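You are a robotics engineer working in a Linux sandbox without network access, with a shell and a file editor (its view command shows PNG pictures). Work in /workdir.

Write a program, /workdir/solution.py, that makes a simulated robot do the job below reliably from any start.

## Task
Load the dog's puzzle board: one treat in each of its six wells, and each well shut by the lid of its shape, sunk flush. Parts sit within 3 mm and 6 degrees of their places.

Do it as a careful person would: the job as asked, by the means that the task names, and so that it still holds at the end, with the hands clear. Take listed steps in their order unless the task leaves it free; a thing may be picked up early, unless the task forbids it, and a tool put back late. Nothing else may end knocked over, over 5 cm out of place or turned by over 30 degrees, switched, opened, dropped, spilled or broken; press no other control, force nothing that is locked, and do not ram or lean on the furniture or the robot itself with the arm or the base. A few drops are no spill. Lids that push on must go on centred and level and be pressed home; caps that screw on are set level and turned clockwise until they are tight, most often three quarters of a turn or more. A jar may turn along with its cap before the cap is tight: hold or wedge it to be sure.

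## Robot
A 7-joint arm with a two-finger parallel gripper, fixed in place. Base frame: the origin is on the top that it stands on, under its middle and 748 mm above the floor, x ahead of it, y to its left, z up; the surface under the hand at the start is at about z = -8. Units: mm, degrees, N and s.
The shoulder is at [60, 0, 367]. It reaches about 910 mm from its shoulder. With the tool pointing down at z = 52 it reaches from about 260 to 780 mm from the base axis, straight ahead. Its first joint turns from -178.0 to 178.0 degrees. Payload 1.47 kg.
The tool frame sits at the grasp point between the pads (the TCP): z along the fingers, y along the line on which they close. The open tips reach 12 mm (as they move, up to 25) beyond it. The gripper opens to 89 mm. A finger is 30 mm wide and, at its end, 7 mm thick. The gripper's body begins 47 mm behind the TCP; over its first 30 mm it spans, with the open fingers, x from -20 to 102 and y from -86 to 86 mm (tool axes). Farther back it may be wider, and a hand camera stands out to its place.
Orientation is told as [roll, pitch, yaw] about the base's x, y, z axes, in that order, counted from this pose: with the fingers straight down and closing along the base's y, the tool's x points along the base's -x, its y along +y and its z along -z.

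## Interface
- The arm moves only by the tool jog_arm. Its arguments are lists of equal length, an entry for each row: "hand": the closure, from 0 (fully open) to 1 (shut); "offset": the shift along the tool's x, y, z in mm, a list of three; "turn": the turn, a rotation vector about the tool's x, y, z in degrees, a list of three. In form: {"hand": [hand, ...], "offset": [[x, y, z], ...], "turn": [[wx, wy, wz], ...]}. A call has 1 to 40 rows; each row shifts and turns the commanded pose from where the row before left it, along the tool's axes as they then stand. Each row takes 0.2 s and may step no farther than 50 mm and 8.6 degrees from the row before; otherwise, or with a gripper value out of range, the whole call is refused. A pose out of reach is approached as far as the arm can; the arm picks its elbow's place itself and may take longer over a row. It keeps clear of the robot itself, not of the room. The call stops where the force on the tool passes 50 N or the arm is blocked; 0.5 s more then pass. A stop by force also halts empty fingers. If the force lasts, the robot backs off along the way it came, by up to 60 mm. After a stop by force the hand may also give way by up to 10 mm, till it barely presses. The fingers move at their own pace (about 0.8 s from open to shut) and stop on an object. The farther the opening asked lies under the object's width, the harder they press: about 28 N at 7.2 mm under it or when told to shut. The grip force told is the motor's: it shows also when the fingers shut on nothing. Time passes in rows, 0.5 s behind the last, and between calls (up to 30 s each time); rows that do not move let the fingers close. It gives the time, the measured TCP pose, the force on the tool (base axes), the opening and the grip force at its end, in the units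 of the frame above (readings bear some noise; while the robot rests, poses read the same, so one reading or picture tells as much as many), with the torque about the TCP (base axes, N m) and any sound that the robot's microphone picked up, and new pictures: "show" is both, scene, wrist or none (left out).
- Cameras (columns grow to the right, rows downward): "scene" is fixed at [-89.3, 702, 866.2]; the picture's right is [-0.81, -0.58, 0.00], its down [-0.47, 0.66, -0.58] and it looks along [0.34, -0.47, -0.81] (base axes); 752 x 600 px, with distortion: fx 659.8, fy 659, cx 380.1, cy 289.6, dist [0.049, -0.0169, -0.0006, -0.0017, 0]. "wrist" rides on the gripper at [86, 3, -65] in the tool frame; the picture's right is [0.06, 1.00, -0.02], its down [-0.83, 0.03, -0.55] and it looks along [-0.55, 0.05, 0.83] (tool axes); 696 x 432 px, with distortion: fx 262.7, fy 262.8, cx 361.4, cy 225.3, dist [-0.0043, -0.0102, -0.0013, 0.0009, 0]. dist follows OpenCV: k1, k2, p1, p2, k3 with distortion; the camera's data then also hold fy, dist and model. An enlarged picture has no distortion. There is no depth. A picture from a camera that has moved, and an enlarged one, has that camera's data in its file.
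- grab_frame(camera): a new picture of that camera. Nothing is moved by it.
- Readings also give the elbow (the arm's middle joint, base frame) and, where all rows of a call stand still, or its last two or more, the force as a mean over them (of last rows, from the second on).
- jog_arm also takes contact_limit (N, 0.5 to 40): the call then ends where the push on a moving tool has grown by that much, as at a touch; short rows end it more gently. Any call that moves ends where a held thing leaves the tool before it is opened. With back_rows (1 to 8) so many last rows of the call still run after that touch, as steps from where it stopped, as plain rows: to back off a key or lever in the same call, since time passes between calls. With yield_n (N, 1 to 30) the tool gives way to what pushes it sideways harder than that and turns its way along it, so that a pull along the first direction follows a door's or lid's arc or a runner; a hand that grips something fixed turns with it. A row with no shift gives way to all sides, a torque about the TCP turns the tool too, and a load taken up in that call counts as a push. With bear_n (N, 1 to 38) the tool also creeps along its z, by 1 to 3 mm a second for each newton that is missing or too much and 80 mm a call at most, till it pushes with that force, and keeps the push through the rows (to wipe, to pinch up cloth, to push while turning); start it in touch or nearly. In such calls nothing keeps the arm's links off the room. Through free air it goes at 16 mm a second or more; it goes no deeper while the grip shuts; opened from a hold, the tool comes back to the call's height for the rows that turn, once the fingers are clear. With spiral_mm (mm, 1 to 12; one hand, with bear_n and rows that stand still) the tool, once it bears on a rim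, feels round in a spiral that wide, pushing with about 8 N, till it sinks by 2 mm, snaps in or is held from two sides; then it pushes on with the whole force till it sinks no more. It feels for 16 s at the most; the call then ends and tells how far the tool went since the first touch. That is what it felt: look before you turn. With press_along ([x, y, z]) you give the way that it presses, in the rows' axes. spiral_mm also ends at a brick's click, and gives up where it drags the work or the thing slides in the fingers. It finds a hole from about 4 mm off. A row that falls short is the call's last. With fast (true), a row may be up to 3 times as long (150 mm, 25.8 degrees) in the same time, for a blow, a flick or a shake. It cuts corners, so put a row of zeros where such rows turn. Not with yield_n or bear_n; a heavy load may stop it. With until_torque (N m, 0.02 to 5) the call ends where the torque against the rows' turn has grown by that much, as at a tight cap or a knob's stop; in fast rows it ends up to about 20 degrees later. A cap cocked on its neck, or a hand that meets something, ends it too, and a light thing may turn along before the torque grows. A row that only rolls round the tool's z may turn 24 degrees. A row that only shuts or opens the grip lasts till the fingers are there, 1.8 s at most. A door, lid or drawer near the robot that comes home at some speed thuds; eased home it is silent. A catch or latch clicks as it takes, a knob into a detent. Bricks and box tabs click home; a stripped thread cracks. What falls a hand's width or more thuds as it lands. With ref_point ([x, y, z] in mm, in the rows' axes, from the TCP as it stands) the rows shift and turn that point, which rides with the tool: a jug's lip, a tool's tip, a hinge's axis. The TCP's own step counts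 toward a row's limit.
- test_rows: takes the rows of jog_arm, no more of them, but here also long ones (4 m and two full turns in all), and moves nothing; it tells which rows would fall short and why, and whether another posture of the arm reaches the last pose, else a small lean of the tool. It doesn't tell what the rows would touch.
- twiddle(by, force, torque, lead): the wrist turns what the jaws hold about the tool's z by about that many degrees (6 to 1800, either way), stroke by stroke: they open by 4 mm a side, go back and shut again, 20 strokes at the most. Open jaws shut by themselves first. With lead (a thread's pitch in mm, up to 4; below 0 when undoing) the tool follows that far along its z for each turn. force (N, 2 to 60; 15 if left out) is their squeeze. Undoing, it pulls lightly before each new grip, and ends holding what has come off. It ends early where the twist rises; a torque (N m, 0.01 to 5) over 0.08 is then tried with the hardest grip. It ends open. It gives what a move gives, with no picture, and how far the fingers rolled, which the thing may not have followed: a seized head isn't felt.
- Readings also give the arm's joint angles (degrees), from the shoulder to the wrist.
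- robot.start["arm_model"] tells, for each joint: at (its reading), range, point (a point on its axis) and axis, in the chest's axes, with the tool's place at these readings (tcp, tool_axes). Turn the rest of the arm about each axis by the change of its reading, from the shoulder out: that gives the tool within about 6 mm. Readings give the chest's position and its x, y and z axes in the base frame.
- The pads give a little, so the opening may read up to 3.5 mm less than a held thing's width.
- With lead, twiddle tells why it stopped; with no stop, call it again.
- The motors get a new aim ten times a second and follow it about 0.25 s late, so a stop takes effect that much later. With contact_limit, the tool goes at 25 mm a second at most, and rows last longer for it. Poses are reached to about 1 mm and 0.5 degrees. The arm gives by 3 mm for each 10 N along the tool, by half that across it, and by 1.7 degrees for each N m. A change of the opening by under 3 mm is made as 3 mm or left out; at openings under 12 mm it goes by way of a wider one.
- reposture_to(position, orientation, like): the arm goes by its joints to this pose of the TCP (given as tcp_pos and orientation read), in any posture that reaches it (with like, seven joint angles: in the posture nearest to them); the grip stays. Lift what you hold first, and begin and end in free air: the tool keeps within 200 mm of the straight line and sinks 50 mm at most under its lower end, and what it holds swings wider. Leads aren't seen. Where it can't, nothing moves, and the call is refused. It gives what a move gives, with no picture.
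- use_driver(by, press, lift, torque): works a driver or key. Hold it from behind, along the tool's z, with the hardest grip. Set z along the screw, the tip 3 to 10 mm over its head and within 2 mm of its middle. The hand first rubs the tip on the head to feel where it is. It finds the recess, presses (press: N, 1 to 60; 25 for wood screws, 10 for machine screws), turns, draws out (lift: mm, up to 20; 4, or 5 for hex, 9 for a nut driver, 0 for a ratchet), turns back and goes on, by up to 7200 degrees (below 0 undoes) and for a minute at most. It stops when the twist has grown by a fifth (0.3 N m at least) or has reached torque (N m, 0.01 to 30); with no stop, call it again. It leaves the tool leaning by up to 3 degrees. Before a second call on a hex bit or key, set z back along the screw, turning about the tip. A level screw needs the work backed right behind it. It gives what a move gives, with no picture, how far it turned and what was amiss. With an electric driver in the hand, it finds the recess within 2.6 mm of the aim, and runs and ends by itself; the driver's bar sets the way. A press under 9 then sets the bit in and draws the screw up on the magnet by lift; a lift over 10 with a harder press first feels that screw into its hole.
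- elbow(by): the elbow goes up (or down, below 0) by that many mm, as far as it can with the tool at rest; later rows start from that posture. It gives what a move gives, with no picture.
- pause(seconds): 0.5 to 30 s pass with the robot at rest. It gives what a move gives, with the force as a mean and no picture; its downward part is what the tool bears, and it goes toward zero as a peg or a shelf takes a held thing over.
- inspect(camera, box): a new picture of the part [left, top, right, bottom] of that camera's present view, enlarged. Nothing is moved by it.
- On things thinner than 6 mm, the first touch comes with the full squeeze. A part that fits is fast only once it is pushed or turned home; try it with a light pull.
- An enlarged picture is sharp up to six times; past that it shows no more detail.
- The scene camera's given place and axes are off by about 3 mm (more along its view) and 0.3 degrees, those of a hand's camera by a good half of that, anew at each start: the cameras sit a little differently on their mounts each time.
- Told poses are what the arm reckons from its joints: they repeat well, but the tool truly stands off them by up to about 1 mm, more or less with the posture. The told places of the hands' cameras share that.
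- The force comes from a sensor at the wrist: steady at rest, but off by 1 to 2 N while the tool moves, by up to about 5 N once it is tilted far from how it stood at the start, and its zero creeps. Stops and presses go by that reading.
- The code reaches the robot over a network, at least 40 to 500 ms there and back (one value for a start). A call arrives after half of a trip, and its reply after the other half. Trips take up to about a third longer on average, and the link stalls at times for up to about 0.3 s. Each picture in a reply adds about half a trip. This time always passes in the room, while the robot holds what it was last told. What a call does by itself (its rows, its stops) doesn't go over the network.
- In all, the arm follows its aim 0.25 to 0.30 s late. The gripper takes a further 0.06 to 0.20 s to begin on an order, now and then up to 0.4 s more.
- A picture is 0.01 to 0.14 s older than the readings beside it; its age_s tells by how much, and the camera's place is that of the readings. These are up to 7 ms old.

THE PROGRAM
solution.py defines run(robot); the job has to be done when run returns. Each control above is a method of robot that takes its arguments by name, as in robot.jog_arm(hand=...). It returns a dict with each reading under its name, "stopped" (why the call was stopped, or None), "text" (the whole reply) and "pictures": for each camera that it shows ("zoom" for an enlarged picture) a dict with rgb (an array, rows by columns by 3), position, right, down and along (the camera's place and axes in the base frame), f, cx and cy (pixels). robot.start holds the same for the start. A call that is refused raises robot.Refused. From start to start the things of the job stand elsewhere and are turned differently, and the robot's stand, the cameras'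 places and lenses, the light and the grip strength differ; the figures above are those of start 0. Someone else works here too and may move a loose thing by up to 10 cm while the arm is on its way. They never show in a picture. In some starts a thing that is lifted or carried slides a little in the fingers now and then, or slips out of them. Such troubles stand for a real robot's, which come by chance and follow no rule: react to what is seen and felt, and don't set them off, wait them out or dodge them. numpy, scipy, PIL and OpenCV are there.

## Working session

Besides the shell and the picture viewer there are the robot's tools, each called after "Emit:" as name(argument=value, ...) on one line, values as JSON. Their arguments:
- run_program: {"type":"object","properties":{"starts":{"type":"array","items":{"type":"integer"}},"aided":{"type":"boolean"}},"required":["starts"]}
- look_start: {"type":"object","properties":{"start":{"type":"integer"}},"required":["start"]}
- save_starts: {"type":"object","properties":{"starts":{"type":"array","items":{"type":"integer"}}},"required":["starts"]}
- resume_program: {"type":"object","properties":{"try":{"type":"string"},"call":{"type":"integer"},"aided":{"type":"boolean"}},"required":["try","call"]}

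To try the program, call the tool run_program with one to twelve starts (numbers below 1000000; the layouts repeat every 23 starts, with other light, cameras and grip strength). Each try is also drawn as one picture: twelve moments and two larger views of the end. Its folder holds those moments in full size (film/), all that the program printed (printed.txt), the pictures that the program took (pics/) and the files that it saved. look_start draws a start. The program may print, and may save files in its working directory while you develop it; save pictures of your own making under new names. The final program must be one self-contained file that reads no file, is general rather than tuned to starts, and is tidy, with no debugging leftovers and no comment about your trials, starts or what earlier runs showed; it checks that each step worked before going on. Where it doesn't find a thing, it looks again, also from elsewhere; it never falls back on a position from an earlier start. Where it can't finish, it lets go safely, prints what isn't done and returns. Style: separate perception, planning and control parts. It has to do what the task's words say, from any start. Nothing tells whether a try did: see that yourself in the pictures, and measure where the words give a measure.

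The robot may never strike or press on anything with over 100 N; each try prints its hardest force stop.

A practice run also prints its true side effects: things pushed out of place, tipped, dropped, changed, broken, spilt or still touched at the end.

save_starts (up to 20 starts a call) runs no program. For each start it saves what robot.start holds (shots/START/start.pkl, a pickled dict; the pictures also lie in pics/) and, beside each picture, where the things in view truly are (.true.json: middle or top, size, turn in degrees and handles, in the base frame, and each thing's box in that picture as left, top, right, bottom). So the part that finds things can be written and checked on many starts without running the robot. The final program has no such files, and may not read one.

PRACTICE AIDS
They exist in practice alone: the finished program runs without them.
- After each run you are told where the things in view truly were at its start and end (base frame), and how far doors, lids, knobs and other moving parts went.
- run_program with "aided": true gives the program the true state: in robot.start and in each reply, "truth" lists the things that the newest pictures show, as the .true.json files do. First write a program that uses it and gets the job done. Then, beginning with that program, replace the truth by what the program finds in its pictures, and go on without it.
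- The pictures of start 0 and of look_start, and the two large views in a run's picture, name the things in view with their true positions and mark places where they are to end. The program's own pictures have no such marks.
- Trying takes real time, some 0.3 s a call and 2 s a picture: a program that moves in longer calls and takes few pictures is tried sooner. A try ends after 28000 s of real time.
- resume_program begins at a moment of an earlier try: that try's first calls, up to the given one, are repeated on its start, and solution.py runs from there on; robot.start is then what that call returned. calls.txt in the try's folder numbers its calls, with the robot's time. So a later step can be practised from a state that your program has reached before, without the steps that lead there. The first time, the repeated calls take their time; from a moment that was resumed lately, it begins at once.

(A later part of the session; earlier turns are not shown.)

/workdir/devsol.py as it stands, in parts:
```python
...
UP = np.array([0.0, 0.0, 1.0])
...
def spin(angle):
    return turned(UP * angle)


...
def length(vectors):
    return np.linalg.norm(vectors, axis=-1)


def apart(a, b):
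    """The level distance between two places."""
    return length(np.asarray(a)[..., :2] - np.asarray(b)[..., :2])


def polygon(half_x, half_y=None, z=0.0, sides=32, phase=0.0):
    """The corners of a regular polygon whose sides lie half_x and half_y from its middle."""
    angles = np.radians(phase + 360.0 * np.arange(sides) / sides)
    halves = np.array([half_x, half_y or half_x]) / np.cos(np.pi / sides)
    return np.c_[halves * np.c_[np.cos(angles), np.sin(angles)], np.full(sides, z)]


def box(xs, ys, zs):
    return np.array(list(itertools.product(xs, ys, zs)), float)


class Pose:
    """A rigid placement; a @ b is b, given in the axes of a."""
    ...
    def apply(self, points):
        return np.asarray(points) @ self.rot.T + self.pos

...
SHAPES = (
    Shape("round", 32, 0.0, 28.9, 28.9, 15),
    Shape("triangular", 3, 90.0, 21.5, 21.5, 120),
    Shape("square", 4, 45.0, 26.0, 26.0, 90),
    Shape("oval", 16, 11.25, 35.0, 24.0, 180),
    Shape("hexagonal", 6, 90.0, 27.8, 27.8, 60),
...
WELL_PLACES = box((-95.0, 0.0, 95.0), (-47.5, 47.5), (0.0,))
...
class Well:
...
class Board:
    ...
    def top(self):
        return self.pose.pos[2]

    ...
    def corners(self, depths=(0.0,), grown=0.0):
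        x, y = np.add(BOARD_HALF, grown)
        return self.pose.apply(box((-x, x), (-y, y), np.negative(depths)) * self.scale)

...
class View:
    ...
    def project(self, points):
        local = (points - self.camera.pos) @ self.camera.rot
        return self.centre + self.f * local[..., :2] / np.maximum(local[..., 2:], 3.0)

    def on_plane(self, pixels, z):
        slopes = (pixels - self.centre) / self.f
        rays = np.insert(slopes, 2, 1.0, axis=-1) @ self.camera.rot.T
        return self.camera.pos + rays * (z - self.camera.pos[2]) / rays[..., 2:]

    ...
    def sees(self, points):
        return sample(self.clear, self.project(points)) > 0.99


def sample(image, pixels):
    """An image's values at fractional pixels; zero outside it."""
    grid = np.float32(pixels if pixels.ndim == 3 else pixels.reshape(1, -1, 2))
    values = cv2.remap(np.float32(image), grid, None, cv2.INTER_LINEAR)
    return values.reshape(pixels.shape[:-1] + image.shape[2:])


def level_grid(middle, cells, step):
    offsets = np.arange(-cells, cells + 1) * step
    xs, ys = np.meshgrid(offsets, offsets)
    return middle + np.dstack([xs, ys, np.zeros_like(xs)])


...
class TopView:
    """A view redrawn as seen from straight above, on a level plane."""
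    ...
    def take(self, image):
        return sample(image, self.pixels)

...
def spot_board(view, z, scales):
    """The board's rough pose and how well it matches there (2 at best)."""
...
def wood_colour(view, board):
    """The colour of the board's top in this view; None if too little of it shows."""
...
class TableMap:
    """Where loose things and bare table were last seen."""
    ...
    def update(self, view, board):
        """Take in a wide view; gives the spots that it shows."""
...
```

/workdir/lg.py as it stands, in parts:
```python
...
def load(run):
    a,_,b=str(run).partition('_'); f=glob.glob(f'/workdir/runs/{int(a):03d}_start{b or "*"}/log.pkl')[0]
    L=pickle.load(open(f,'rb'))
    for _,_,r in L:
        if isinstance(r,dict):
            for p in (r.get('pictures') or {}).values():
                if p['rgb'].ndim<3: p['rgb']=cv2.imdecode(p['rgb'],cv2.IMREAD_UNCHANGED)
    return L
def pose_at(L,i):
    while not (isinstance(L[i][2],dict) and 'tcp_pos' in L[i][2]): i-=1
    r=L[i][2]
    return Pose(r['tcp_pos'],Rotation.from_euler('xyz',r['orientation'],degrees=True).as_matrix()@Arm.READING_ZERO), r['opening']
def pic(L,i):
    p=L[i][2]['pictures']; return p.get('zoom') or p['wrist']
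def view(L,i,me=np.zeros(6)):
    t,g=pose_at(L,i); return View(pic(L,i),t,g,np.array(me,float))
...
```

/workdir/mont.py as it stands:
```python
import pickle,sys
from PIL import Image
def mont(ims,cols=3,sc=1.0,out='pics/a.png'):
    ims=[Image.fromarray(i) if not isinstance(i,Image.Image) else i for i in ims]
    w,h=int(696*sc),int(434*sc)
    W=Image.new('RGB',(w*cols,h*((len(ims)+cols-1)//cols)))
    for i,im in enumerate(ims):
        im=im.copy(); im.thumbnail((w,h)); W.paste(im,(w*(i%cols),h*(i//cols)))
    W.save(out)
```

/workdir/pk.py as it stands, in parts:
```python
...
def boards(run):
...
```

View /workdir/pics/a.png

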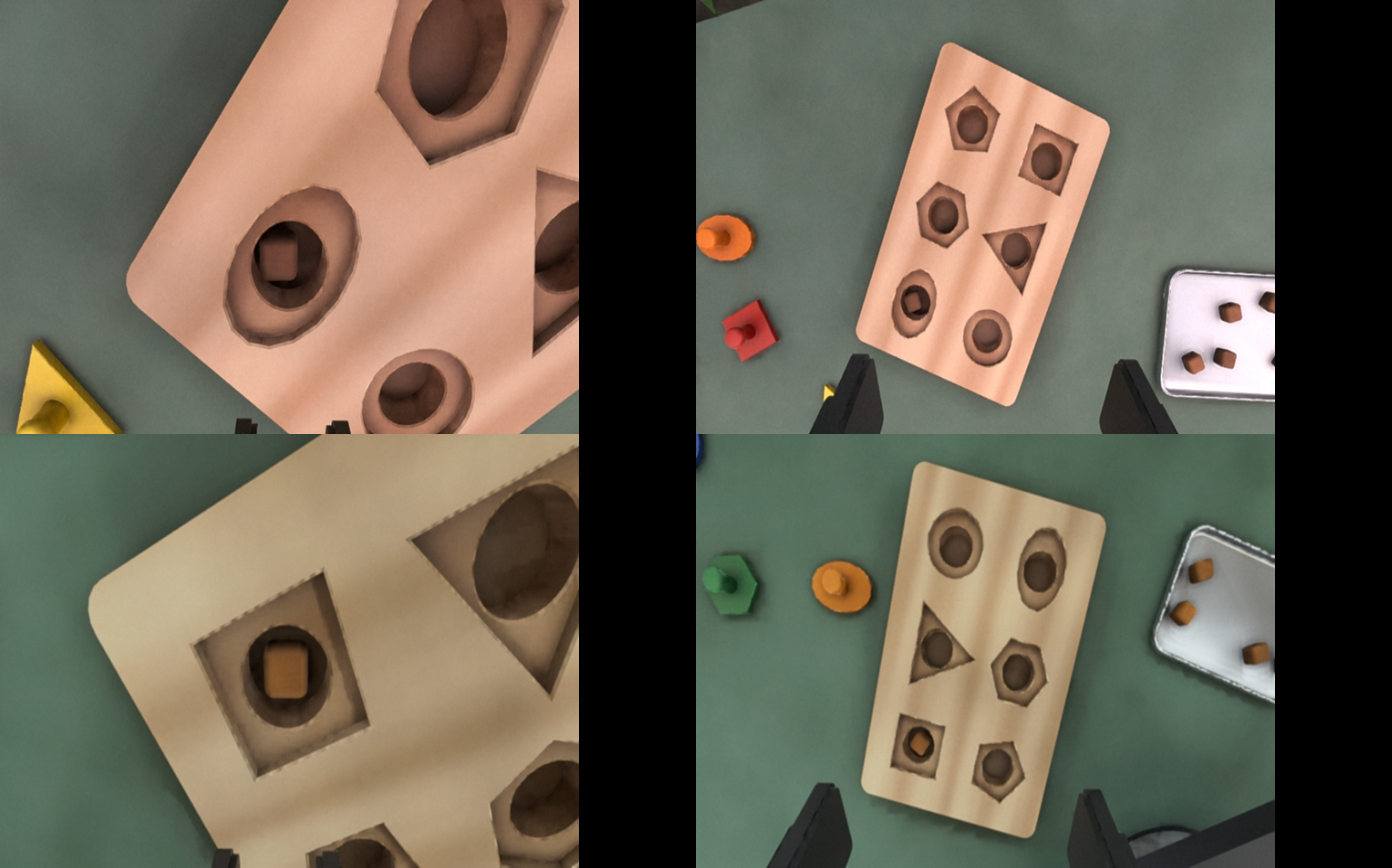

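```bash
cd /workdir && cat > pk2.py <<'E'
from lg import *
D=pickle.load(open('pockets.pkl','rb'))
col=lambda c:-np.diff(c,axis=-1)/(c.mean(-1,keepdims=True)+10)
g=length(level_grid(np.zeros(3),90,.5)); rows=[]
for run,(tc,rec) in D.items():
    e=[r for r in rec if r[2]=='top0']; n=[r for r in rec if r[2]=='near']; t=[r for r in rec if r[2]=='top']
    wood=np.median(np.vstack([r[3][g>44] for r in e]),axis=0); pk=np.median(np.vstack([r[3][g<16] for r in e]),axis=0)
    inp=np.median(n[0][3][g<4],axis=0) if n else wood*0
    print(run,'treat',np.int32(tc[0]),col(tc[0]),'sd',col(tc[:6]).std(0),'inpocket',np.int32(inp),col(inp),'wood',np.int32(wood),col(wood),'pocket',np.int32(pk),col(pk))
    ims=[r[3][40:141,40:141] for r in e[:4]+n[:5]+t[:6]]; ims+=[ims[0]*0]*(15-len(ims)); rows.append(np.hstack(ims))
cv2.imwrite('pics/a.png',np.uint8(np.vstack(rows))[...,::-1])
E
python3 pk2.py
```

```text
6_0 treat [92 57 38] [0.48 0.27] sd [0.02 0.01] inpocket [0 0 0] [-0. -0.] wood [182 162 116] [0.12 0.28] pocket [78 62 41] [0.22 0.3 ]
7_3 treat [134  85  51] [0.49 0.34] sd [0.02 0.02] inpocket [123  77  47] [0.49 0.33] wood [254 220 141] [0.16 0.36] pocket [95 70 41] [0.31 0.38]
8_2 treat [136  78  47] [0.6  0.31] sd [0.02 0.02] inpocket [122  69  42] [0.6 0.3] wood [216 171 112] [0.26 0.33] pocket [94 67 39] [0.36 0.36]
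8_7 treat [113  64  54] [0.56 0.13] sd [0.02 0.01] inpocket [103  59  50] [0.55 0.11] wood [186 145 115] [0.25 0.19] pocket [83 58 44] [0.34 0.2 ]
8_8 treat [121  77  45] [0.48 0.35] sd [0.03 0.03] inpocket [117  74  44] [0.48 0.34] wood [194 172 120] [0.13 0.3 ] pocket [61 48 29] [0.23 0.33]
9_1 treat [118  83  62] [0.36 0.21] sd [0.02 0.02] inpocket [103  72  54] [0.35 0.21] wood [227 201 146] [0.13 0.27] pocket [81 63 43] [0.25 0.28]
9_4 treat [108  58  48] [0.61 0.12] sd [0.03 0.01] inpocket [107  58  49] [0.6  0.12] wood [202 157 125] [0.27 0.18] pocket [63 43 32] [0.34 0.19]
9_5 treat [117  72  55] [0.49 0.18] sd [0.01 0.01] inpocket [112  69  54] [0.49 0.16] wood [214 162 136] [0.29 0.14] pocket [87 57 46] [0.41 0.14]
9_10 treat [145  85  51] [0.58 0.33] sd [0.02 0.02] inpocket [146  86  52] [0.57 0.32] wood [228 197 132] [0.15 0.34] pocket [96 73 44] [0.28 0.36]
9_11 treat [119  77  38] [0.47 0.45] sd [0.02 0.03] inpocket [124  81  42] [0.46 0.42] wood [198 174 136] [0.13 0.21] pocket [73 56 41] [0.25 0.22]
```

View /workdir/pics/a.png

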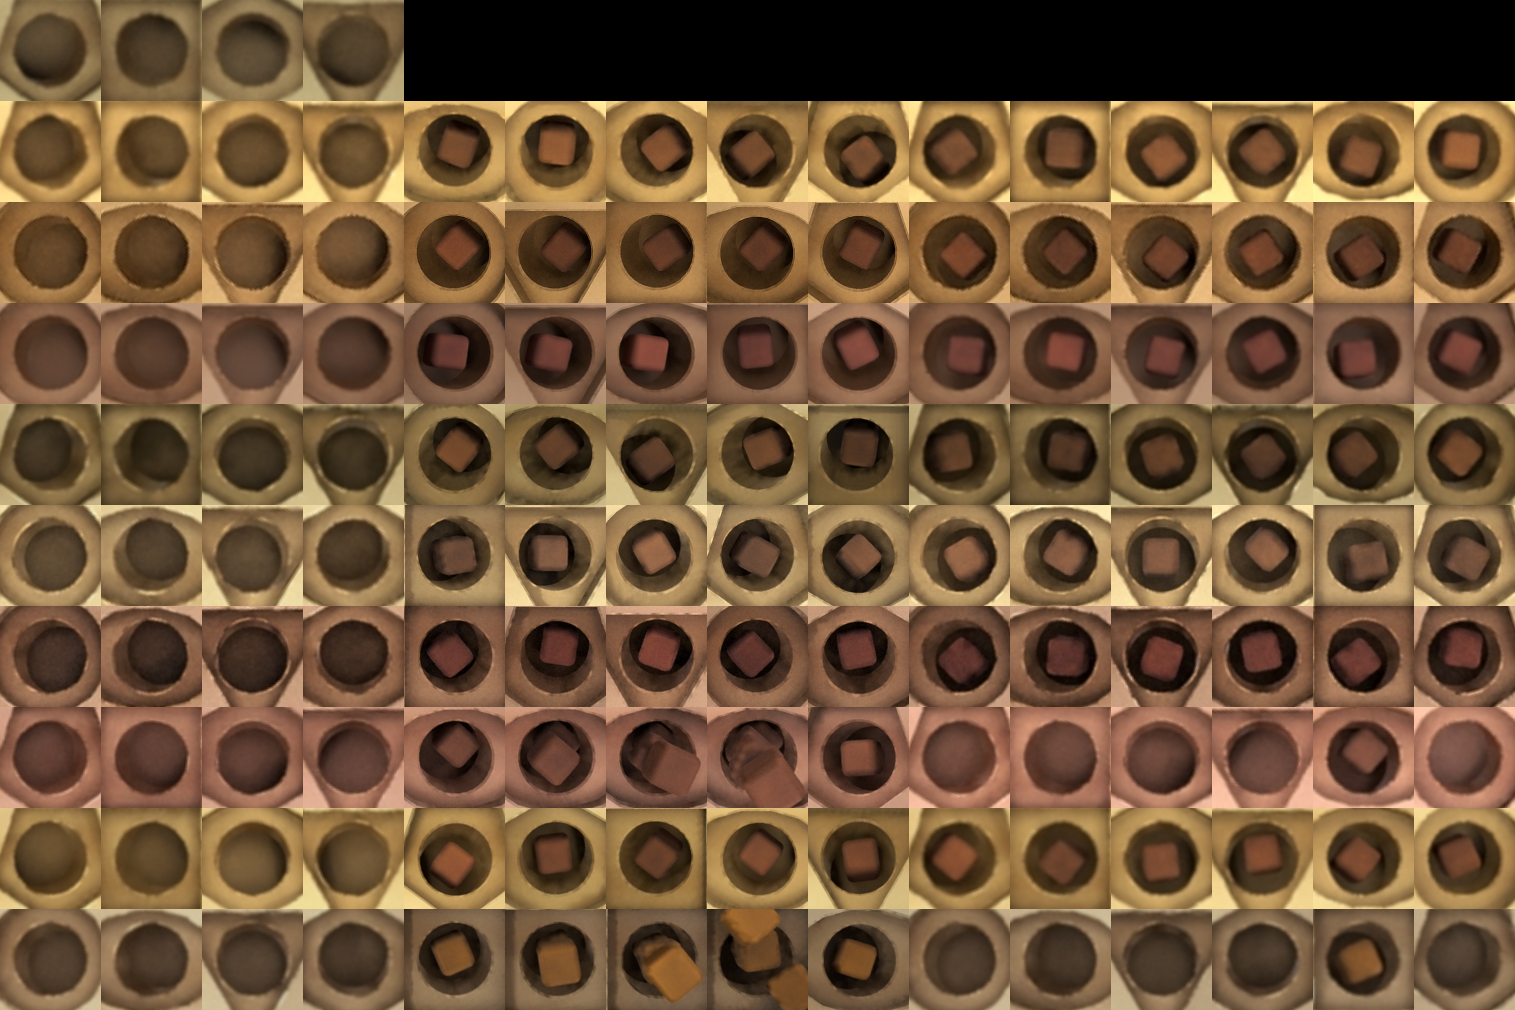

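Emit:
save_starts(starts=[23,24,25,26,27,28,29,30,31,32,33,34,51,57,74,80])

```text
shots/23: start.pkl, pics/000_scene.true.json, pics/000_wrist.true.json
shots/24: start.pkl, pics/000_scene.true.json, pics/000_wrist.true.json
shots/25: start.pkl, pics/000_scene.true.json, pics/000_wrist.true.json
shots/26: start.pkl, pics/000_scene.true.json, pics/000_wrist.true.json
shots/27: start.pkl, pics/000_scene.true.json, pics/000_wrist.true.json
shots/28: start.pkl, pics/000_scene.true.json, pics/000_wrist.true.json
shots/29: start.pkl, pics/000_scene.true.json, pics/000_wrist.true.json
shots/30: start.pkl, pics/000_scene.true.json, pics/000_wrist.true.json
shots/31: start.pkl, pics/000_scene.true.json, pics/000_wrist.true.json
shots/32: start.pkl, pics/000_scene.true.json, pics/000_wrist.true.json
shots/33: start.pkl, pics/000_scene.true.json, pics/000_wrist.true.json
shots/34: start.pkl, pics/000_scene.true.json, pics/000_wrist.true.json
shots/51: start.pkl, pics/000_scene.true.json, pics/000_wrist.true.json
shots/57: start.pkl, pics/000_scene.true.json, pics/000_wrist.true.json
shots/74: start.pkl, pics/000_scene.true.json, pics/000_wrist.true.json
shots/80: start.pkl, pics/000_scene.true.json, pics/000_wrist.true.json
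```

```bash
cd /workdir && ls shots runs && python3 - <<'E'
import pickle,cv2,numpy as np
from mont import mont
ims=[]
for s in (5,28,51,74,11,34,57,80,1,24,4,27):
    d=pickle.load(open(f'shots/{s}/start.pkl','rb')); im=cv2.resize(d['pictures']['wrist']['rgb'],(464,288),interpolation=cv2.INTER_AREA).copy()
    cv2.putText(im,str(s),(5,25),0,0.9,(255,255,255),2); ims.append(im)
mont(ims,4,0.8)
E
```

```text
runs:
002_start0
003_start0
004_start1
005_start8
006_start0
007_start1
007_start2
007_start3
008_start1
008_start2
008_start7
008_start8
009_start1
009_start10
009_start11
009_start4
009_start5

shots:
0
1
10
11
2
23
24
25
26
27
28
29
3
30
31
32
33
34
4
5
51
57
6
7
74
8
80
9
```

View /workdir/pics/a.png

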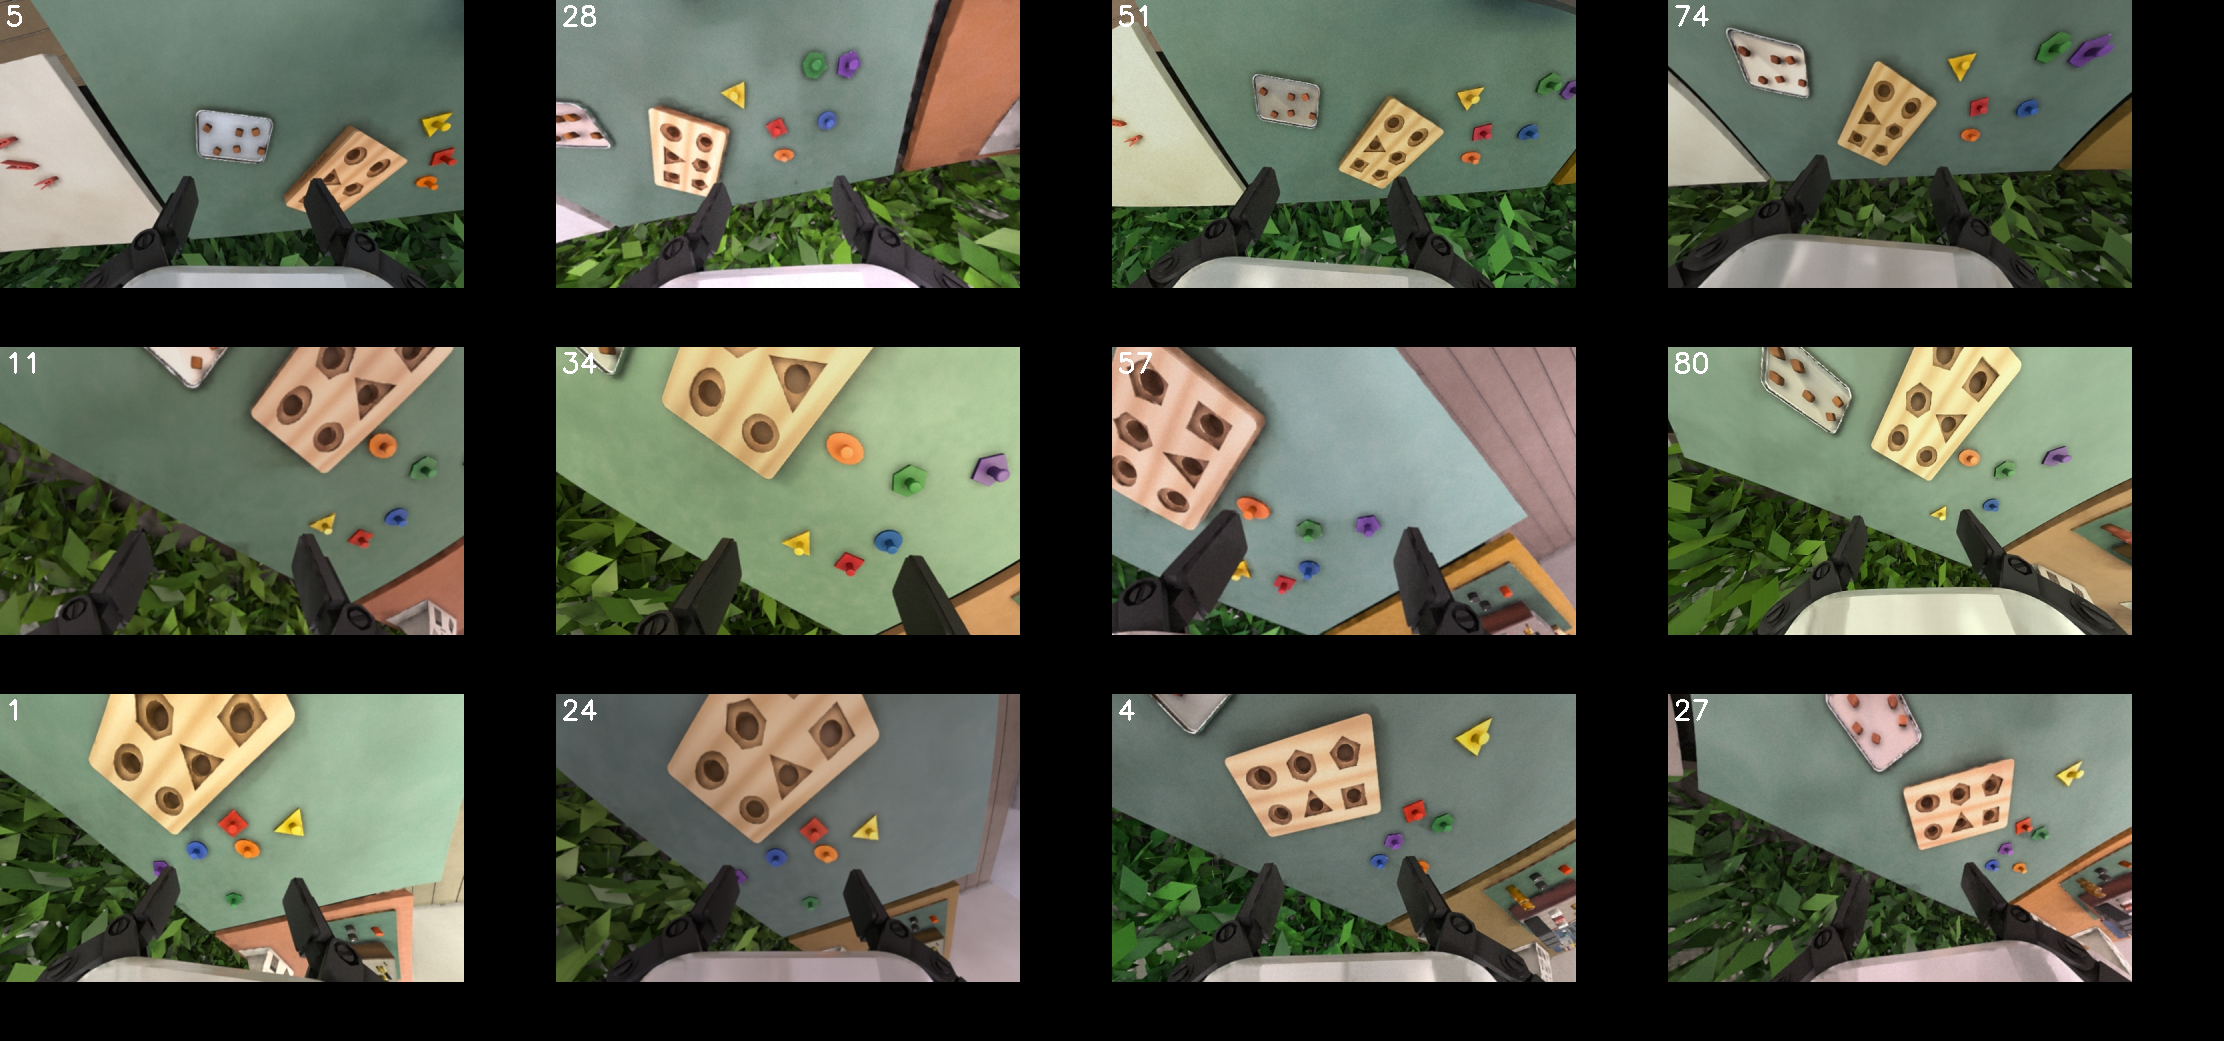

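```bash
cd /workdir && cat > pk3.py <<'E'
from pk import *
rec=[]
for run in sys.argv[1:]:
    L=load(run)
    for i,tag,s,B,me in boards(run):
        if tag in('find_board','sight_well'):
            v=view(L,i,me); T=L[i][2].get('truth') or []
            for w in B.wells:
                seat=B.seat(w); P=seat.apply(level_grid(np.zeros(3),60,.5)*B.scale); g=length(level_grid(np.zeros(3),60,.5))
                ang=np.degrees(np.arctan2(apart(v.camera.pos,seat.pos),v.camera.pos[2]-seat.pos[2]))
                if ang>50 or v.sees(P)[g<17].mean()<.99: continue
                if any('lid' in t['name'] and apart(t['centre'],seat.pos)<20 and t['centre'][2]<B.top+20 for t in T): continue
                tool,_=pose_at(L,i)
                if tag=='sight_well' and apart(v.on_plane(v.project(tool.apply([0,0,24.])),seat.pos[2]),seat.pos)<50: continue
                n=sum(t['name'].startswith('dog treat') and apart(t['centre'],seat.pos)<15 and t['centre'][2]<B.top+10 for t in T)
                rec.append(dict(run=run,i=i,w=w.shape.name,ang=ang,n=n,rgb=sample(v.rgb,v.project(P)),light=sample(v.light,v.project(P)),col=sample(v.colour,v.project(P))))
pickle.dump(rec,open('pockets2.pkl','wb')); print(len(rec))
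E
python3 pk3.py 7_3 8_1 8_2 8_7 8_8 9_1 9_4 9_5 9_10 9_11
cat > pk4.py <<'E'
from lg import *
R=pickle.load(open('pockets2.pkl','rb'))
C=level_grid(np.zeros(3),11,1.).reshape(-1,3); C=C[length(C)<=11]
def score(r,a,rad,q):
    f=cv2.GaussianBlur(r['light']+a*r['col'][...,0],(0,0),1.5)
    inner=C[:,None]+polygon(4.,sides=8); ring=C[:,None]+polygon(rad,sides=24)
    at=lambda p:np.where(length(p)<16.,sample(f,p[...,:2]*2+60),np.nan)
    return np.max(np.nanmean(at(inner),axis=1)-np.nanpercentile(at(ring),q,axis=1))
if __name__=='__main__':
  import sys
  for a,rad,q in ((0,12.,50),(0,12.,75),(1.5,12.,50),(1.5,12.,75),(3,12.,75),(1.5,11.,50),(1.5,13.,75)):
    S=np.array([score(r,a,rad,q) for r in R[::2]]); n=np.array([r['n'] for r in R[::2]]); ang=np.array([r['ang'] for r in R[::2]])
    print(a,rad,q,*[f"ang<{m}: empty {np.percentile(S[(n==0)&(ang<m)],[50,95,100])} full {np.percentile(S[(n==1)&(ang<m)],[0,5,50])}" for m in (30,50)])
E
timeout 500 python3 pk4.py
```

```text
592
0 12.0 50 ang<30: empty [0.22 0.36 0.83] full [0.45 0.55 0.87] ang<50: empty [0.25 0.63 0.9 ] full [0.45 0.56 0.84]
0 12.0 75 ang<30: empty [0.16 0.24 0.46] full [0.34 0.42 0.73] ang<50: empty [0.17 0.47 0.6 ] full [0.34 0.42 0.72]
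1.5 12.0 50 ang<30: empty [0.19 0.3  0.7 ] full [0.7  0.76 1.06] ang<50: empty [0.21 0.51 0.7 ] full [0.7  0.77 1.04]
1.5 12.0 75 ang<30: empty [0.14 0.21 0.35] full [0.56 0.62 0.9 ] ang<50: empty [0.15 0.33 0.49] full [0.56 0.63 0.91]
3 12.0 75 ang<30: empty [0.13 0.21 0.26] full [0.59 0.8  1.11] ang<50: empty [0.13 0.25 0.38] full [0.59 0.81 1.11]
1.5 11.0 50 ang<30: empty [0.17 0.26 0.69] full [0.66 0.74 1.  ] ang<50: empty [0.18 0.55 0.69] full [0.66 0.74 1.02]
1.5 13.0 75 ang<30: empty [0.17 0.26 0.44] full [0.55 0.6  0.89] ang<50: empty [0.17 0.38 0.57] full [0.52 0.61 0.88]
```

Emit:
save_starts(starts=[97,120,143,166,189,212,235,258,281,304,327,350,373,396,419,442,465,488,511,534])

```text
shots/97: start.pkl, pics/000_scene.true.json, pics/000_wrist.true.json
shots/120: start.pkl, pics/000_scene.true.json, pics/000_wrist.true.json
shots/143: start.pkl, pics/000_scene.true.json, pics/000_wrist.true.json
shots/166: start.pkl, pics/000_scene.true.json, pics/000_wrist.true.json
shots/189: start.pkl, pics/000_scene.true.json, pics/000_wrist.true.json
shots/212: start.pkl, pics/000_scene.true.json, pics/000_wrist.true.json
shots/235: start.pkl, pics/000_scene.true.json, pics/000_wrist.true.json
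shots/258: start.pkl, pics/000_scene.true.json, pics/000_wrist.true.json
shots/281: start.pkl, pics/000_scene.true.json, pics/000_wrist.true.json
shots/304: start.pkl, pics/000_scene.true.json, pics/000_wrist.true.json
shots/327: start.pkl, pics/000_scene.true.json, pics/000_wrist.true.json
shots/350: start.pkl, pics/000_scene.true.json, pics/000_wrist.true.json
shots/373: start.pkl, pics/000_scene.true.json, pics/000_wrist.true.json
shots/396: start.pkl, pics/000_scene.true.json, pics/000_wrist.true.json
shots/419: start.pkl, pics/000_scene.true.json, pics/000_wrist.true.json
shots/442: start.pkl, pics/000_scene.true.json, pics/000_wrist.true.json
shots/465: start.pkl, pics/000_scene.true.json, pics/000_wrist.true.json
shots/488: start.pkl, pics/000_scene.true.json, pics/000_wrist.true.json
shots/511: start.pkl, pics/000_scene.true.json, pics/000_wrist.true.json
shots/534: start.pkl, pics/000_scene.true.json, pics/000_wrist.true.json
```

Emit:
save_starts(starts=[557,580,603,626,649,672,695,718,741,764,787,810,833,856,879,902,925,948,971,994])

```text
shots/557: start.pkl, pics/000_scene.true.json, pics/000_wrist.true.json
shots/580: start.pkl, pics/000_scene.true.json, pics/000_wrist.true.json
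shots/603: start.pkl, pics/000_scene.true.json, pics/000_wrist.true.json
shots/626: start.pkl, pics/000_scene.true.json, pics/000_wrist.true.json
shots/649: start.pkl, pics/000_scene.true.json, pics/000_wrist.true.json
shots/672: start.pkl, pics/000_scene.true.json, pics/000_wrist.true.json
shots/695: start.pkl, pics/000_scene.true.json, pics/000_wrist.true.json
shots/718: start.pkl, pics/000_scene.true.json, pics/000_wrist.true.json
shots/741: start.pkl, pics/000_scene.true.json, pics/000_wrist.true.json
shots/764: start.pkl, pics/000_scene.true.json, pics/000_wrist.true.json
shots/787: start.pkl, pics/000_scene.true.json, pics/000_wrist.true.json
shots/810: start.pkl, pics/000_scene.true.json, pics/000_wrist.true.json
shots/833: start.pkl, pics/000_scene.true.json, pics/000_wrist.true.json
shots/856: start.pkl, pics/000_scene.true.json, pics/000_wrist.true.json
shots/879: start.pkl, pics/000_scene.true.json, pics/000_wrist.true.json
shots/902: start.pkl, pics/000_scene.true.json, pics/000_wrist.true.json
shots/925: start.pkl, pics/000_scene.true.json, pics/000_wrist.true.json
shots/948: start.pkl, pics/000_scene.true.json, pics/000_wrist.true.json
shots/971: start.pkl, pics/000_scene.true.json, pics/000_wrist.true.json
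shots/994: start.pkl, pics/000_scene.true.json, pics/000_wrist.true.json
```

```bash
cd /workdir && cat > pk5.py <<'E'
from lg import *
import time
R=pickle.load(open('pockets2.pkl','rb'))
def score(r,a,lim,k):
    C=level_grid(np.zeros(3),lim,1.).reshape(-1,3); C=C[length(C)<=lim]
    f=cv2.GaussianBlur(r['light']+a*r['col'][...,0],(0,0),1.0)
    side=box((6.0,10.5),(-4,-2,0,2,4),(0,)).reshape(2,5,3)
    S=np.array([[side@spin(h+q).T for q in (0,90,180,270)] for h in range(0,90,15)])  # 6,4,2,5,3
    P=C[:,None,None,None,None]+S
    val=sample(f,(P[...,:2]*2+60).reshape(len(C),-1,2)).reshape(P.shape[:-1])
    step=np.where(length(P[...,1,:,:])<16.5,val[...,0,:]-val[...,1,:],0).mean(-1)
    return np.sort(step,axis=-1)[...,k].max()
n=np.array([r['n'] for r in R]); ang=np.array([r['ang'] for r in R])
for a,lim,k in ((0,9,2),(2,9,2),(0,9,1),(2,9,1),(2,11,2)):
    S=np.array([score(r,a,lim,k) for r in R])
    print(a,lim,k,*[f"ang<{m}: empty {np.percentile(S[(n==0)&(ang<m)],[50,95,100])} full {np.percentile(S[(n==1)&(ang<m)],[0,5,50])}" for m in (20,30,50)])
    if (a,lim,k)==(2,9,2): S0=S
S=S0
e=[i for i in np.argsort(-S) if n[i]==0][:12]; e2=[i for i in np.argsort(-S) if n[i]==0 and ang[i]<30][:12]; f=[i for i in np.argsort(S) if n[i]==1][:12]; g=[i for i in np.argsort(-ang) if n[i]==1][:12]
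def tile(i):
    im=np.uint8(R[i]['rgb']).copy(); cv2.putText(im,f"{S[i]:.2f} {R[i]['ang']:.0f}",(2,12),0,.45,(255,255,255),1); return im
cv2.imwrite('pics/a.png',np.vstack([np.hstack([tile(i) for i in l]) for l in (e,e2,f,g)])[...,::-1])
E
timeout 500 python3 pk5.py
```

```text
0 9 2 ang<20: empty [0.25 0.37 0.47] full [0.51 0.61 1.  ] ang<30: empty [0.25 0.38 0.52] full [0.51 0.62 1.01] ang<50: empty [0.24 0.4  0.52] full [0.51 0.66 0.98]
2 9 2 ang<20: empty [0.21 0.31 0.39] full [0.69 0.87 1.13] ang<30: empty [0.21 0.32 0.43] full [0.69 0.87 1.16] ang<50: empty [0.2  0.32 0.43] full [0.69 0.87 1.14]
0 9 1 ang<20: empty [0.14 0.21 0.25] full [0.43 0.53 0.86] ang<30: empty [0.14 0.21 0.25] full [0.35 0.52 0.86] ang<50: empty [0.14 0.21 0.25] full [0.35 0.54 0.83]
2 9 1 ang<20: empty [0.12 0.19 0.24] full [0.65 0.72 1.02] ang<30: empty [0.12 0.19 0.24] full [0.64 0.72 1.05] ang<50: empty [0.12 0.18 0.24] full [0.64 0.75 1.01]
2 11 2 ang<20: empty [0.21 0.31 0.39] full [0.69 0.87 1.13] ang<30: empty [0.21 0.32 0.43] full [0.69 0.87 1.16] ang<50: empty [0.21 0.32 0.43] full [0.69 0.87 1.14]
```

View /workdir/pics/a.png

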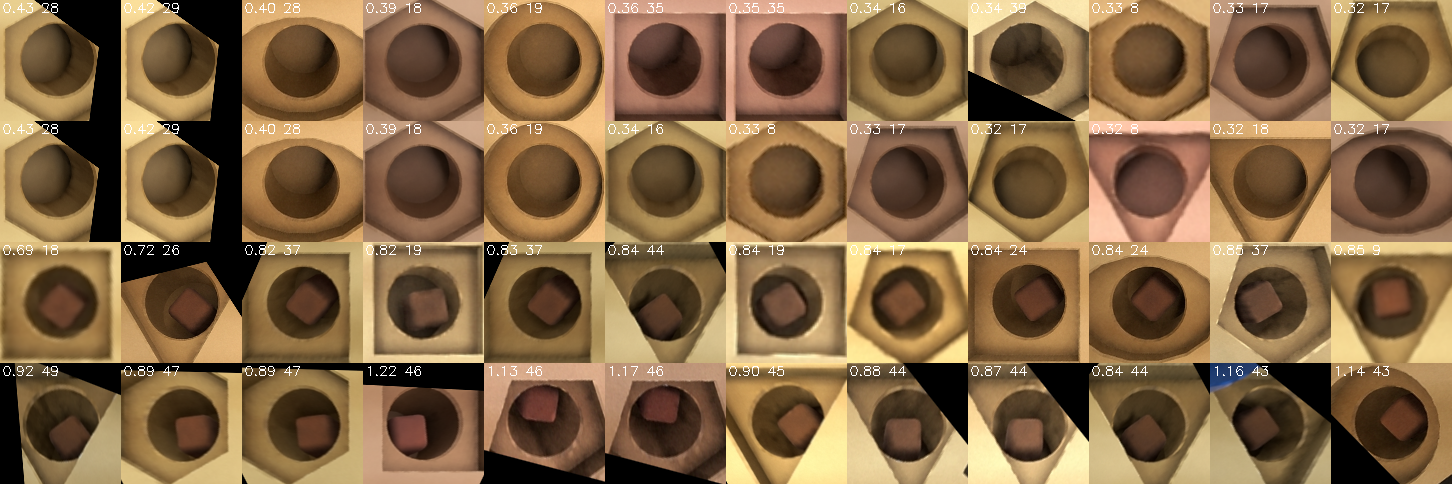

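```bash
cd /workdir && cat > col2.py <<'E'
from lg import *
import json,os
rows={}
def add(k,v): rows.setdefault(k,[]).append(v)
res=[]
for s in sorted(map(int,os.listdir('shots'))):
    d=pickle.load(open(f'shots/{s}/start.pkl','rb')); L=[('start',{},d)]; v=view(L,0)
    T={ (t['name'],tuple(t['centre'])):t for c in('scene','wrist') for t in json.load(open(f'shots/{s}/pics/000_{c}.true.json'))['things']}.values()
    b=[t for t in T if 'board' in t['name']][0]; k=b['size'][0]/310
    B=Board(Pose([*b['centre'][:2],b['foot_top_z'][1]],spin(b['yaw'])),k,[Well(SHAPES[0],Pose(p)) for p in WELL_PLACES])
    z=12+B.foot; h=v.camera.pos[2]-z; top=TopView(v,z,h/250)
    wood=wood_colour(v,B); add('table',top.table_colour); add('tablelight',np.exp([np.median(top.light[top.table])]*2)-8)
    if wood is not None: add('wood',wood); add('wood-table',wood-top.table_colour)
    tc=[]
    for t in T:
        p=np.array(t['centre'])
        if 'board' in t['name'] or 'tray' in t['name'] or not v.sees(p+polygon(25.)).all() or apart(p,v.camera.pos)>1.2*h: continue
        c=np.median(sample(v.colour,v.project(p+polygon(2. if 'treat' in t['name'] else 12.)-UP*(0 if 'treat' in t['name'] else 8))),axis=0)
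        if 'treat' in t['name']: tc.append(c)
        else: add(t['name'][:6],c); add(t['name'][:6]+' |c|,|c-table|',[length(c),length(c-top.table_colour)]); wood is None or add(t['name'][:6]+' -wood',[length(c-wood)]*2)
    if tc:
        c=np.median(tc,axis=0); add('treat',c)
        if wood is not None: add('treat-wood',c-wood)
    m=TableMap(); f=m.update(v,B)
    miss=[t['name'][:5] for t in T if 'board' not in t['name'] and 'tray' not in t['name'] and apart(t['centre'],v.camera.pos)<1.0*h and top.at(top.seen,np.array(t['centre'])+polygon(30.)).min()>.5 and not any(apart(sp.pos,t['centre'])<20 and sp.is_lid==('lid' in t['name']) for sp in f)]
    false=[(sp.is_lid,np.int32(sp.pos[:2]).tolist()) for sp in f if not any(apart(sp.pos,t['centre'])<20 and sp.is_lid==('lid' in t['name']) for t in T)]
    sc=None
    if apart(B.pose.pos,v.camera.pos)<.9*h and v.sees(B.corners()).all():
        sc,bb=spot_board(v,33.,(0.93,1.,1.07)); sc=(round(sc,2),int(apart(bb.pose.pos,B.pose.pos)))
    if miss or false or (sc and (sc[0]<1.4 or sc[1]>15)): print(s,'h',int(h),'miss',miss,'false',false,'board',sc,'table',top.table_colour)
for k,v in sorted(rows.items()): v=np.array(v); print(f'{k:24}',len(v),'min',v.min(0),'mean',v.mean(0),'max',v.max(0),'sd',v.std(0))
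E
timeout 550 python3 col2.py
```

```text
6 h 393 miss [] false [] board (0.8, 5) table [-0.07  0.11]
11 h 396 miss [] false [(True, [700, 166])] board None table [-0.15  0.17]
25 h 350 miss [] false [(True, [427, 140]), (False, [326, 83]), (False, [308, 60])] board None table [-0.17  0.1 ]
26 h 385 miss [] false [(True, [308, 323])] board None table [-0.13  0.24]
28 h 362 miss [] false [(True, [402, -150])] board None table [-0.12  0.06]
29 h 376 miss [] false [(True, [349, -15]), (True, [431, 23]), (True, [473, -61]), (True, [512, -145]), (True, [386, -101])] board (1.61, 4) table [-0.18  0.08]
74 h 397 miss ['hexag'] false [] board (1.82, 3) table [-0.16  0.1 ]
120 h 304 miss ['trian'] false [] board None table [-0.14  0.11]
212 h 379 miss ['trian'] false [] board (1.61, 1) table [-0.12  0.23]
258 h 349 miss ['trian'] false [(True, [407, -154]), (True, [517, -105])] board None table [-0.08  0.14]
281 h 367 miss ['trian'] false [] board (1.68, 1) table [-0.13  0.02]
465 h 405 miss ['round', 'trian', 'squar', 'oval ', 'hexag'] false [] board (1.83, 2) table [-0.07 -0.03]
534 h 392 miss ['trian'] false [(True, [593, -154]), (True, [478, -196]), (True, [514, -114]), (True, [438, -76]), (False, [566, -250])] board (0.25, 142) table [-0.04  0.11]
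787 h 304 miss [] false [(True, [403, -154]), (True, [516, -115]), (True, [440, -78]), (True, [478, -192]), (True, [590, -150]), (False, [569, -247])] board None table [-0.12  0.16]
948 h 405 miss [] false [(True, [556, -230]), (True, [436, -72])] board (1.78, 7) table [-0.19  0.24]
hexago                   30 min [-0.63  0.33] mean [-0.47  0.54] max [-0.26  0.78] sd [0.11 0.11]
hexago -wood             30 min [0.35 0.35] mean [0.67 0.67] max [0.91 0.91] sd [0.15 0.15]
hexago |c|,|c-table|     30 min [0.46 0.34] mean [0.71 0.52] max [0.94 0.75] sd [0.14 0.13]
oval l                   49 min [0.35 0.18] mean [0.73 0.42] max [1.11 0.69] sd [0.13 0.12]
oval l -wood             49 min [0.41 0.41] mean [0.64 0.64] max [0.91 0.91] sd [0.11 0.11]
oval l |c|,|c-table|     49 min [0.46 0.46] mean [0.85 0.92] max [1.21 1.29] sd [0.13 0.14]
pentag                   24 min [ 0.21 -0.67] mean [ 0.32 -0.54] max [ 0.43 -0.34] sd [0.06 0.1 ]
pentag -wood             24 min [0.54 0.54] mean [0.79 0.79] max [1.02 1.02] sd [0.1 0.1]
pentag |c|,|c-table|     24 min [0.4  0.61] mean [0.63 0.8 ] max [0.77 0.96] sd [0.1 0.1]
round                    44 min [-0.39 -0.69] mean [-0.23 -0.5 ] max [-0.11 -0.34] sd [0.07 0.1 ]
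round  -wood             44 min [0.48 0.48] mean [0.81 0.81] max [1.03 1.03] sd [0.12 0.12]
round  |c|,|c-table|     44 min [0.37 0.5 ] mean [0.56 0.64] max [0.73 0.84] sd [0.1  0.09]
square                   50 min [ 0.82 -0.28] mean [1.16 0.03] max [1.56 0.26] sd [0.14 0.13]
square -wood             50 min [0.79 0.79] mean [1.06 1.06] max [1.34 1.34] sd [0.13 0.13]
square |c|,|c-table|     50 min [0.82 0.93] mean [1.17 1.3 ] max [1.56 1.7 ] sd [0.14 0.15]
table                    68 min [-0.29 -0.03] mean [-0.14  0.13] max [-0.04  0.27] sd [0.06 0.07]
tablelight               68 min [88.67 88.67] mean [125.1 125.1] max [228.84 228.84] sd [24.92 24.92]
treat                    36 min [0.3  0.12] mean [0.5  0.25] max [0.72 0.39] sd [0.09 0.07]
treat-wood               36 min [ 0.18 -0.2 ] mean [ 0.34 -0.  ] max [0.52 0.22] sd [0.09 0.09]
triang                   49 min [0.   0.36] mean [0.18 0.7 ] max [0.43 1.03] sd [0.11 0.16]
triang -wood             49 min [0.15 0.15] mean [0.46 0.46] max [0.82 0.82] sd [0.15 0.15]
triang |c|,|c-table|     49 min [0.36 0.29] mean [0.73 0.65] max [1.07 0.97] sd [0.17 0.17]
wood                     68 min [-0.01  0.08] mean [0.14 0.24] max [0.3  0.42] sd [0.08 0.07]
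wood-table               68 min [ 0.04 -0.07] mean [0.28 0.11] max [0.45 0.24] sd [0.09 0.06]
```

```bash
cd /workdir && python3 - <<'E'
import pickle,cv2,numpy as np
ims=[]
for s in (534,787,29,465,258,6,948,120,25):
    d=pickle.load(open(f'shots/{s}/start.pkl','rb')); im=cv2.resize(d['pictures']['wrist']['rgb'],(580,360),interpolation=cv2.INTER_AREA).copy()
    cv2.putText(im,str(s),(5,25),0,0.9,(255,0,255),2); ims.append(im)
cv2.imwrite('pics/a.png',np.vstack([np.hstack(ims[i:i+3]) for i in (0,3,6)])[...,::-1])
E
```

```text
(no output)
```

View /workdir/pics/a.png

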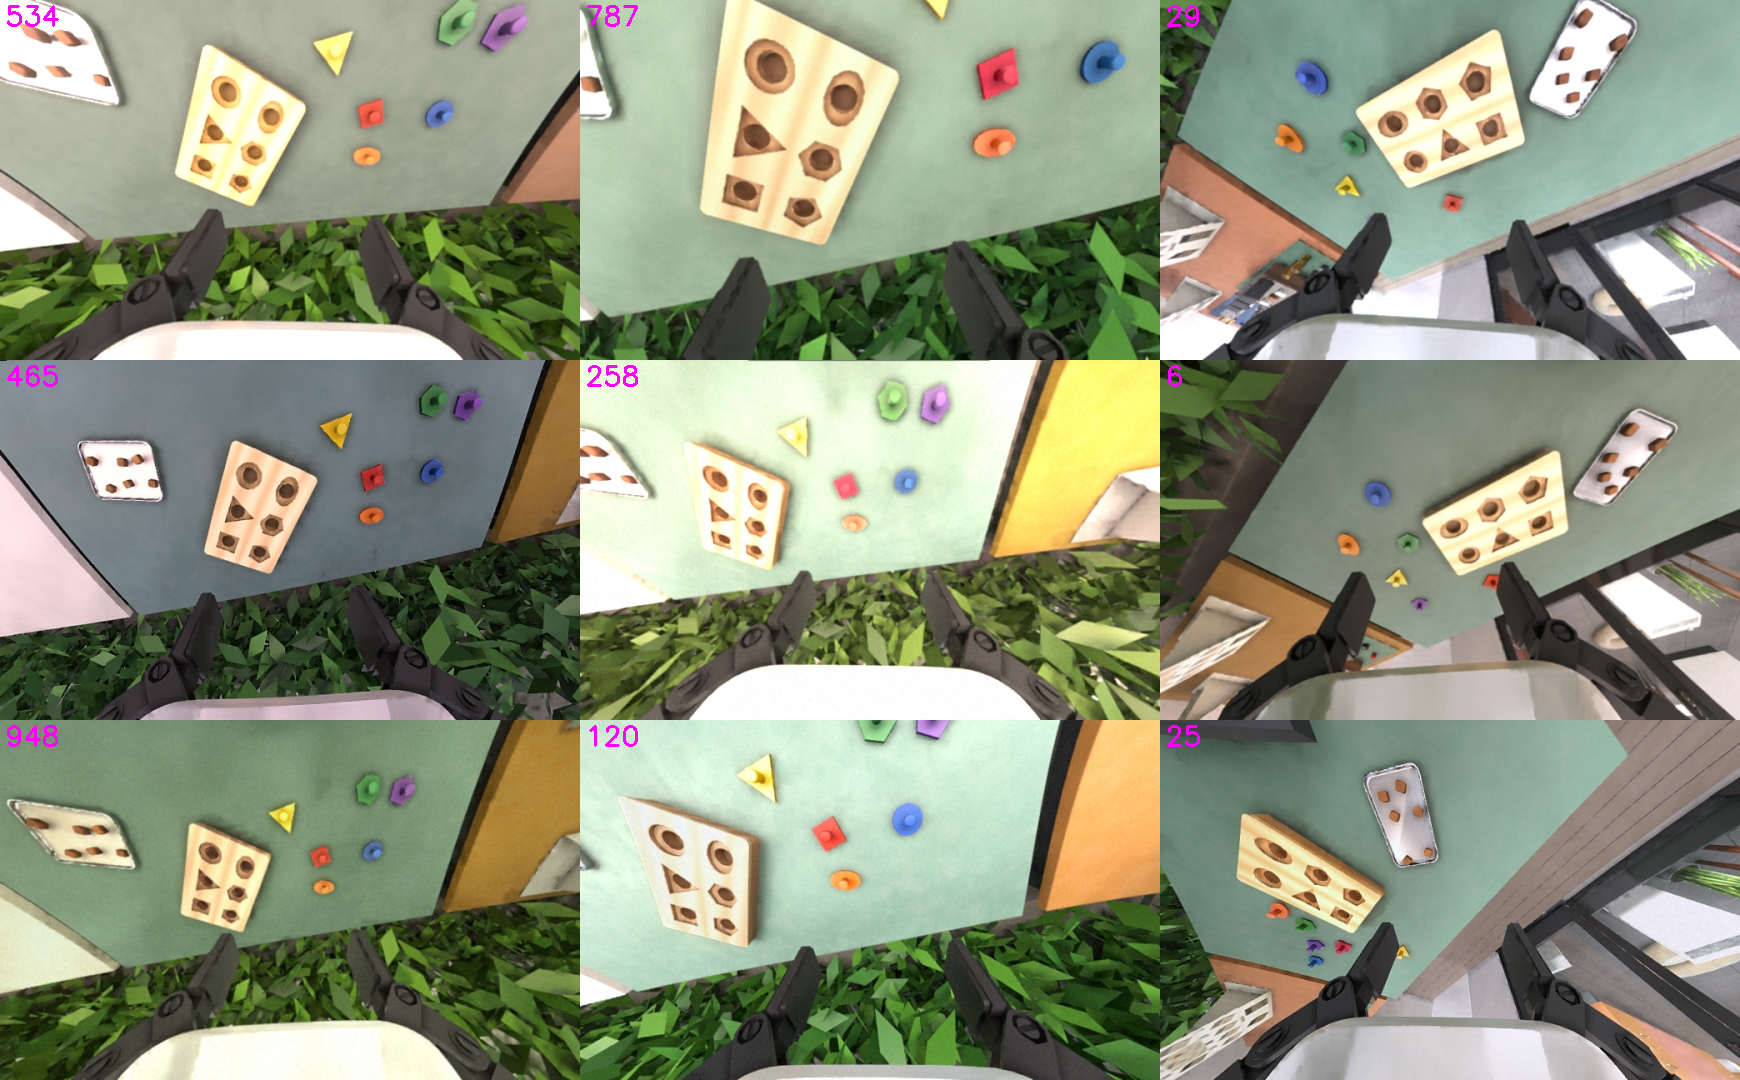

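```bash
cd /workdir && cat > col3.py <<'E'
from lg import *
import json,sys
ims=[]
for s in map(int,sys.argv[1:]):
    d=pickle.load(open(f'shots/{s}/start.pkl','rb')); L=[('start',{},d)]; v=view(L,0)
    h=v.camera.pos[2]-8; top=TopView(v,8,h/250)
    vivid = (top.seen & (length(top.colour - top.table_colour) > 0.2) & (length(top.colour) > 0.28) & (top.light > np.log(28)))
    a=np.uint8(top.take(v.rgb)); b=np.uint8(np.dstack([vivid*255,top.table*255,np.clip(length(top.colour-top.table_colour)*800,0,255)*top.seen]))
    ims.append(cv2.resize(np.vstack([a[100:-100,50:-150],b[100:-100,50:-150]]),None,fx=.8,fy=.8,interpolation=cv2.INTER_AREA))
cv2.imwrite('pics/a.png',np.hstack([cv2.resize(i,(400,800)) for i in ims])[...,::-1])
E
python3 col3.py 465 74 212 281; python3 - <<'E'
from lg import *
# does exposure follow the content?
for run in ('7_3','9_1','9_11'):
    L=load(run); print(run,[ (n[:1],int(pic(L,i)['rgb'].mean())) for i,(n,kw,r) in enumerate(L[:60]) if r.get('pictures')])
E
```

```text
7_3 [('s', 110), ('g', 109), ('g', 95), ('g', 90), ('g', 100), ('g', 102), ('i', 123), ('i', 127), ('i', 128), ('i', 136), ('i', 122), ('g', 108), ('i', 185), ('i', 142), ('i', 137), ('i', 126), ('i', 132), ('g', 101), ('i', 155), ('i', 179), ('i', 106), ('i', 141), ('i', 148), ('g', 100)]
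9_1 [('s', 131), ('g', 122), ('g', 127), ('g', 138), ('g', 158), ('i', 132), ('i', 143), ('i', 135), ('i', 126), ('i', 150), ('g', 125), ('i', 140), ('i', 140), ('i', 102), ('i', 170), ('i', 155), ('g', 126), ('i', 159), ('i', 183), ('i', 140), ('i', 141), ('i', 161)]
9_11 [('s', 89), ('g', 93), ('g', 96), ('g', 98), ('g', 89), ('g', 91), ('i', 109), ('i', 112), ('i', 103), ('i', 108), ('i', 110), ('g', 86), ('i', 165), ('i', 135), ('i', 88), ('i', 115), ('i', 114), ('g', 99), ('i', 103), ('g', 83), ('i', 131), ('i', 107), ('i', 95), ('i', 117)]
```

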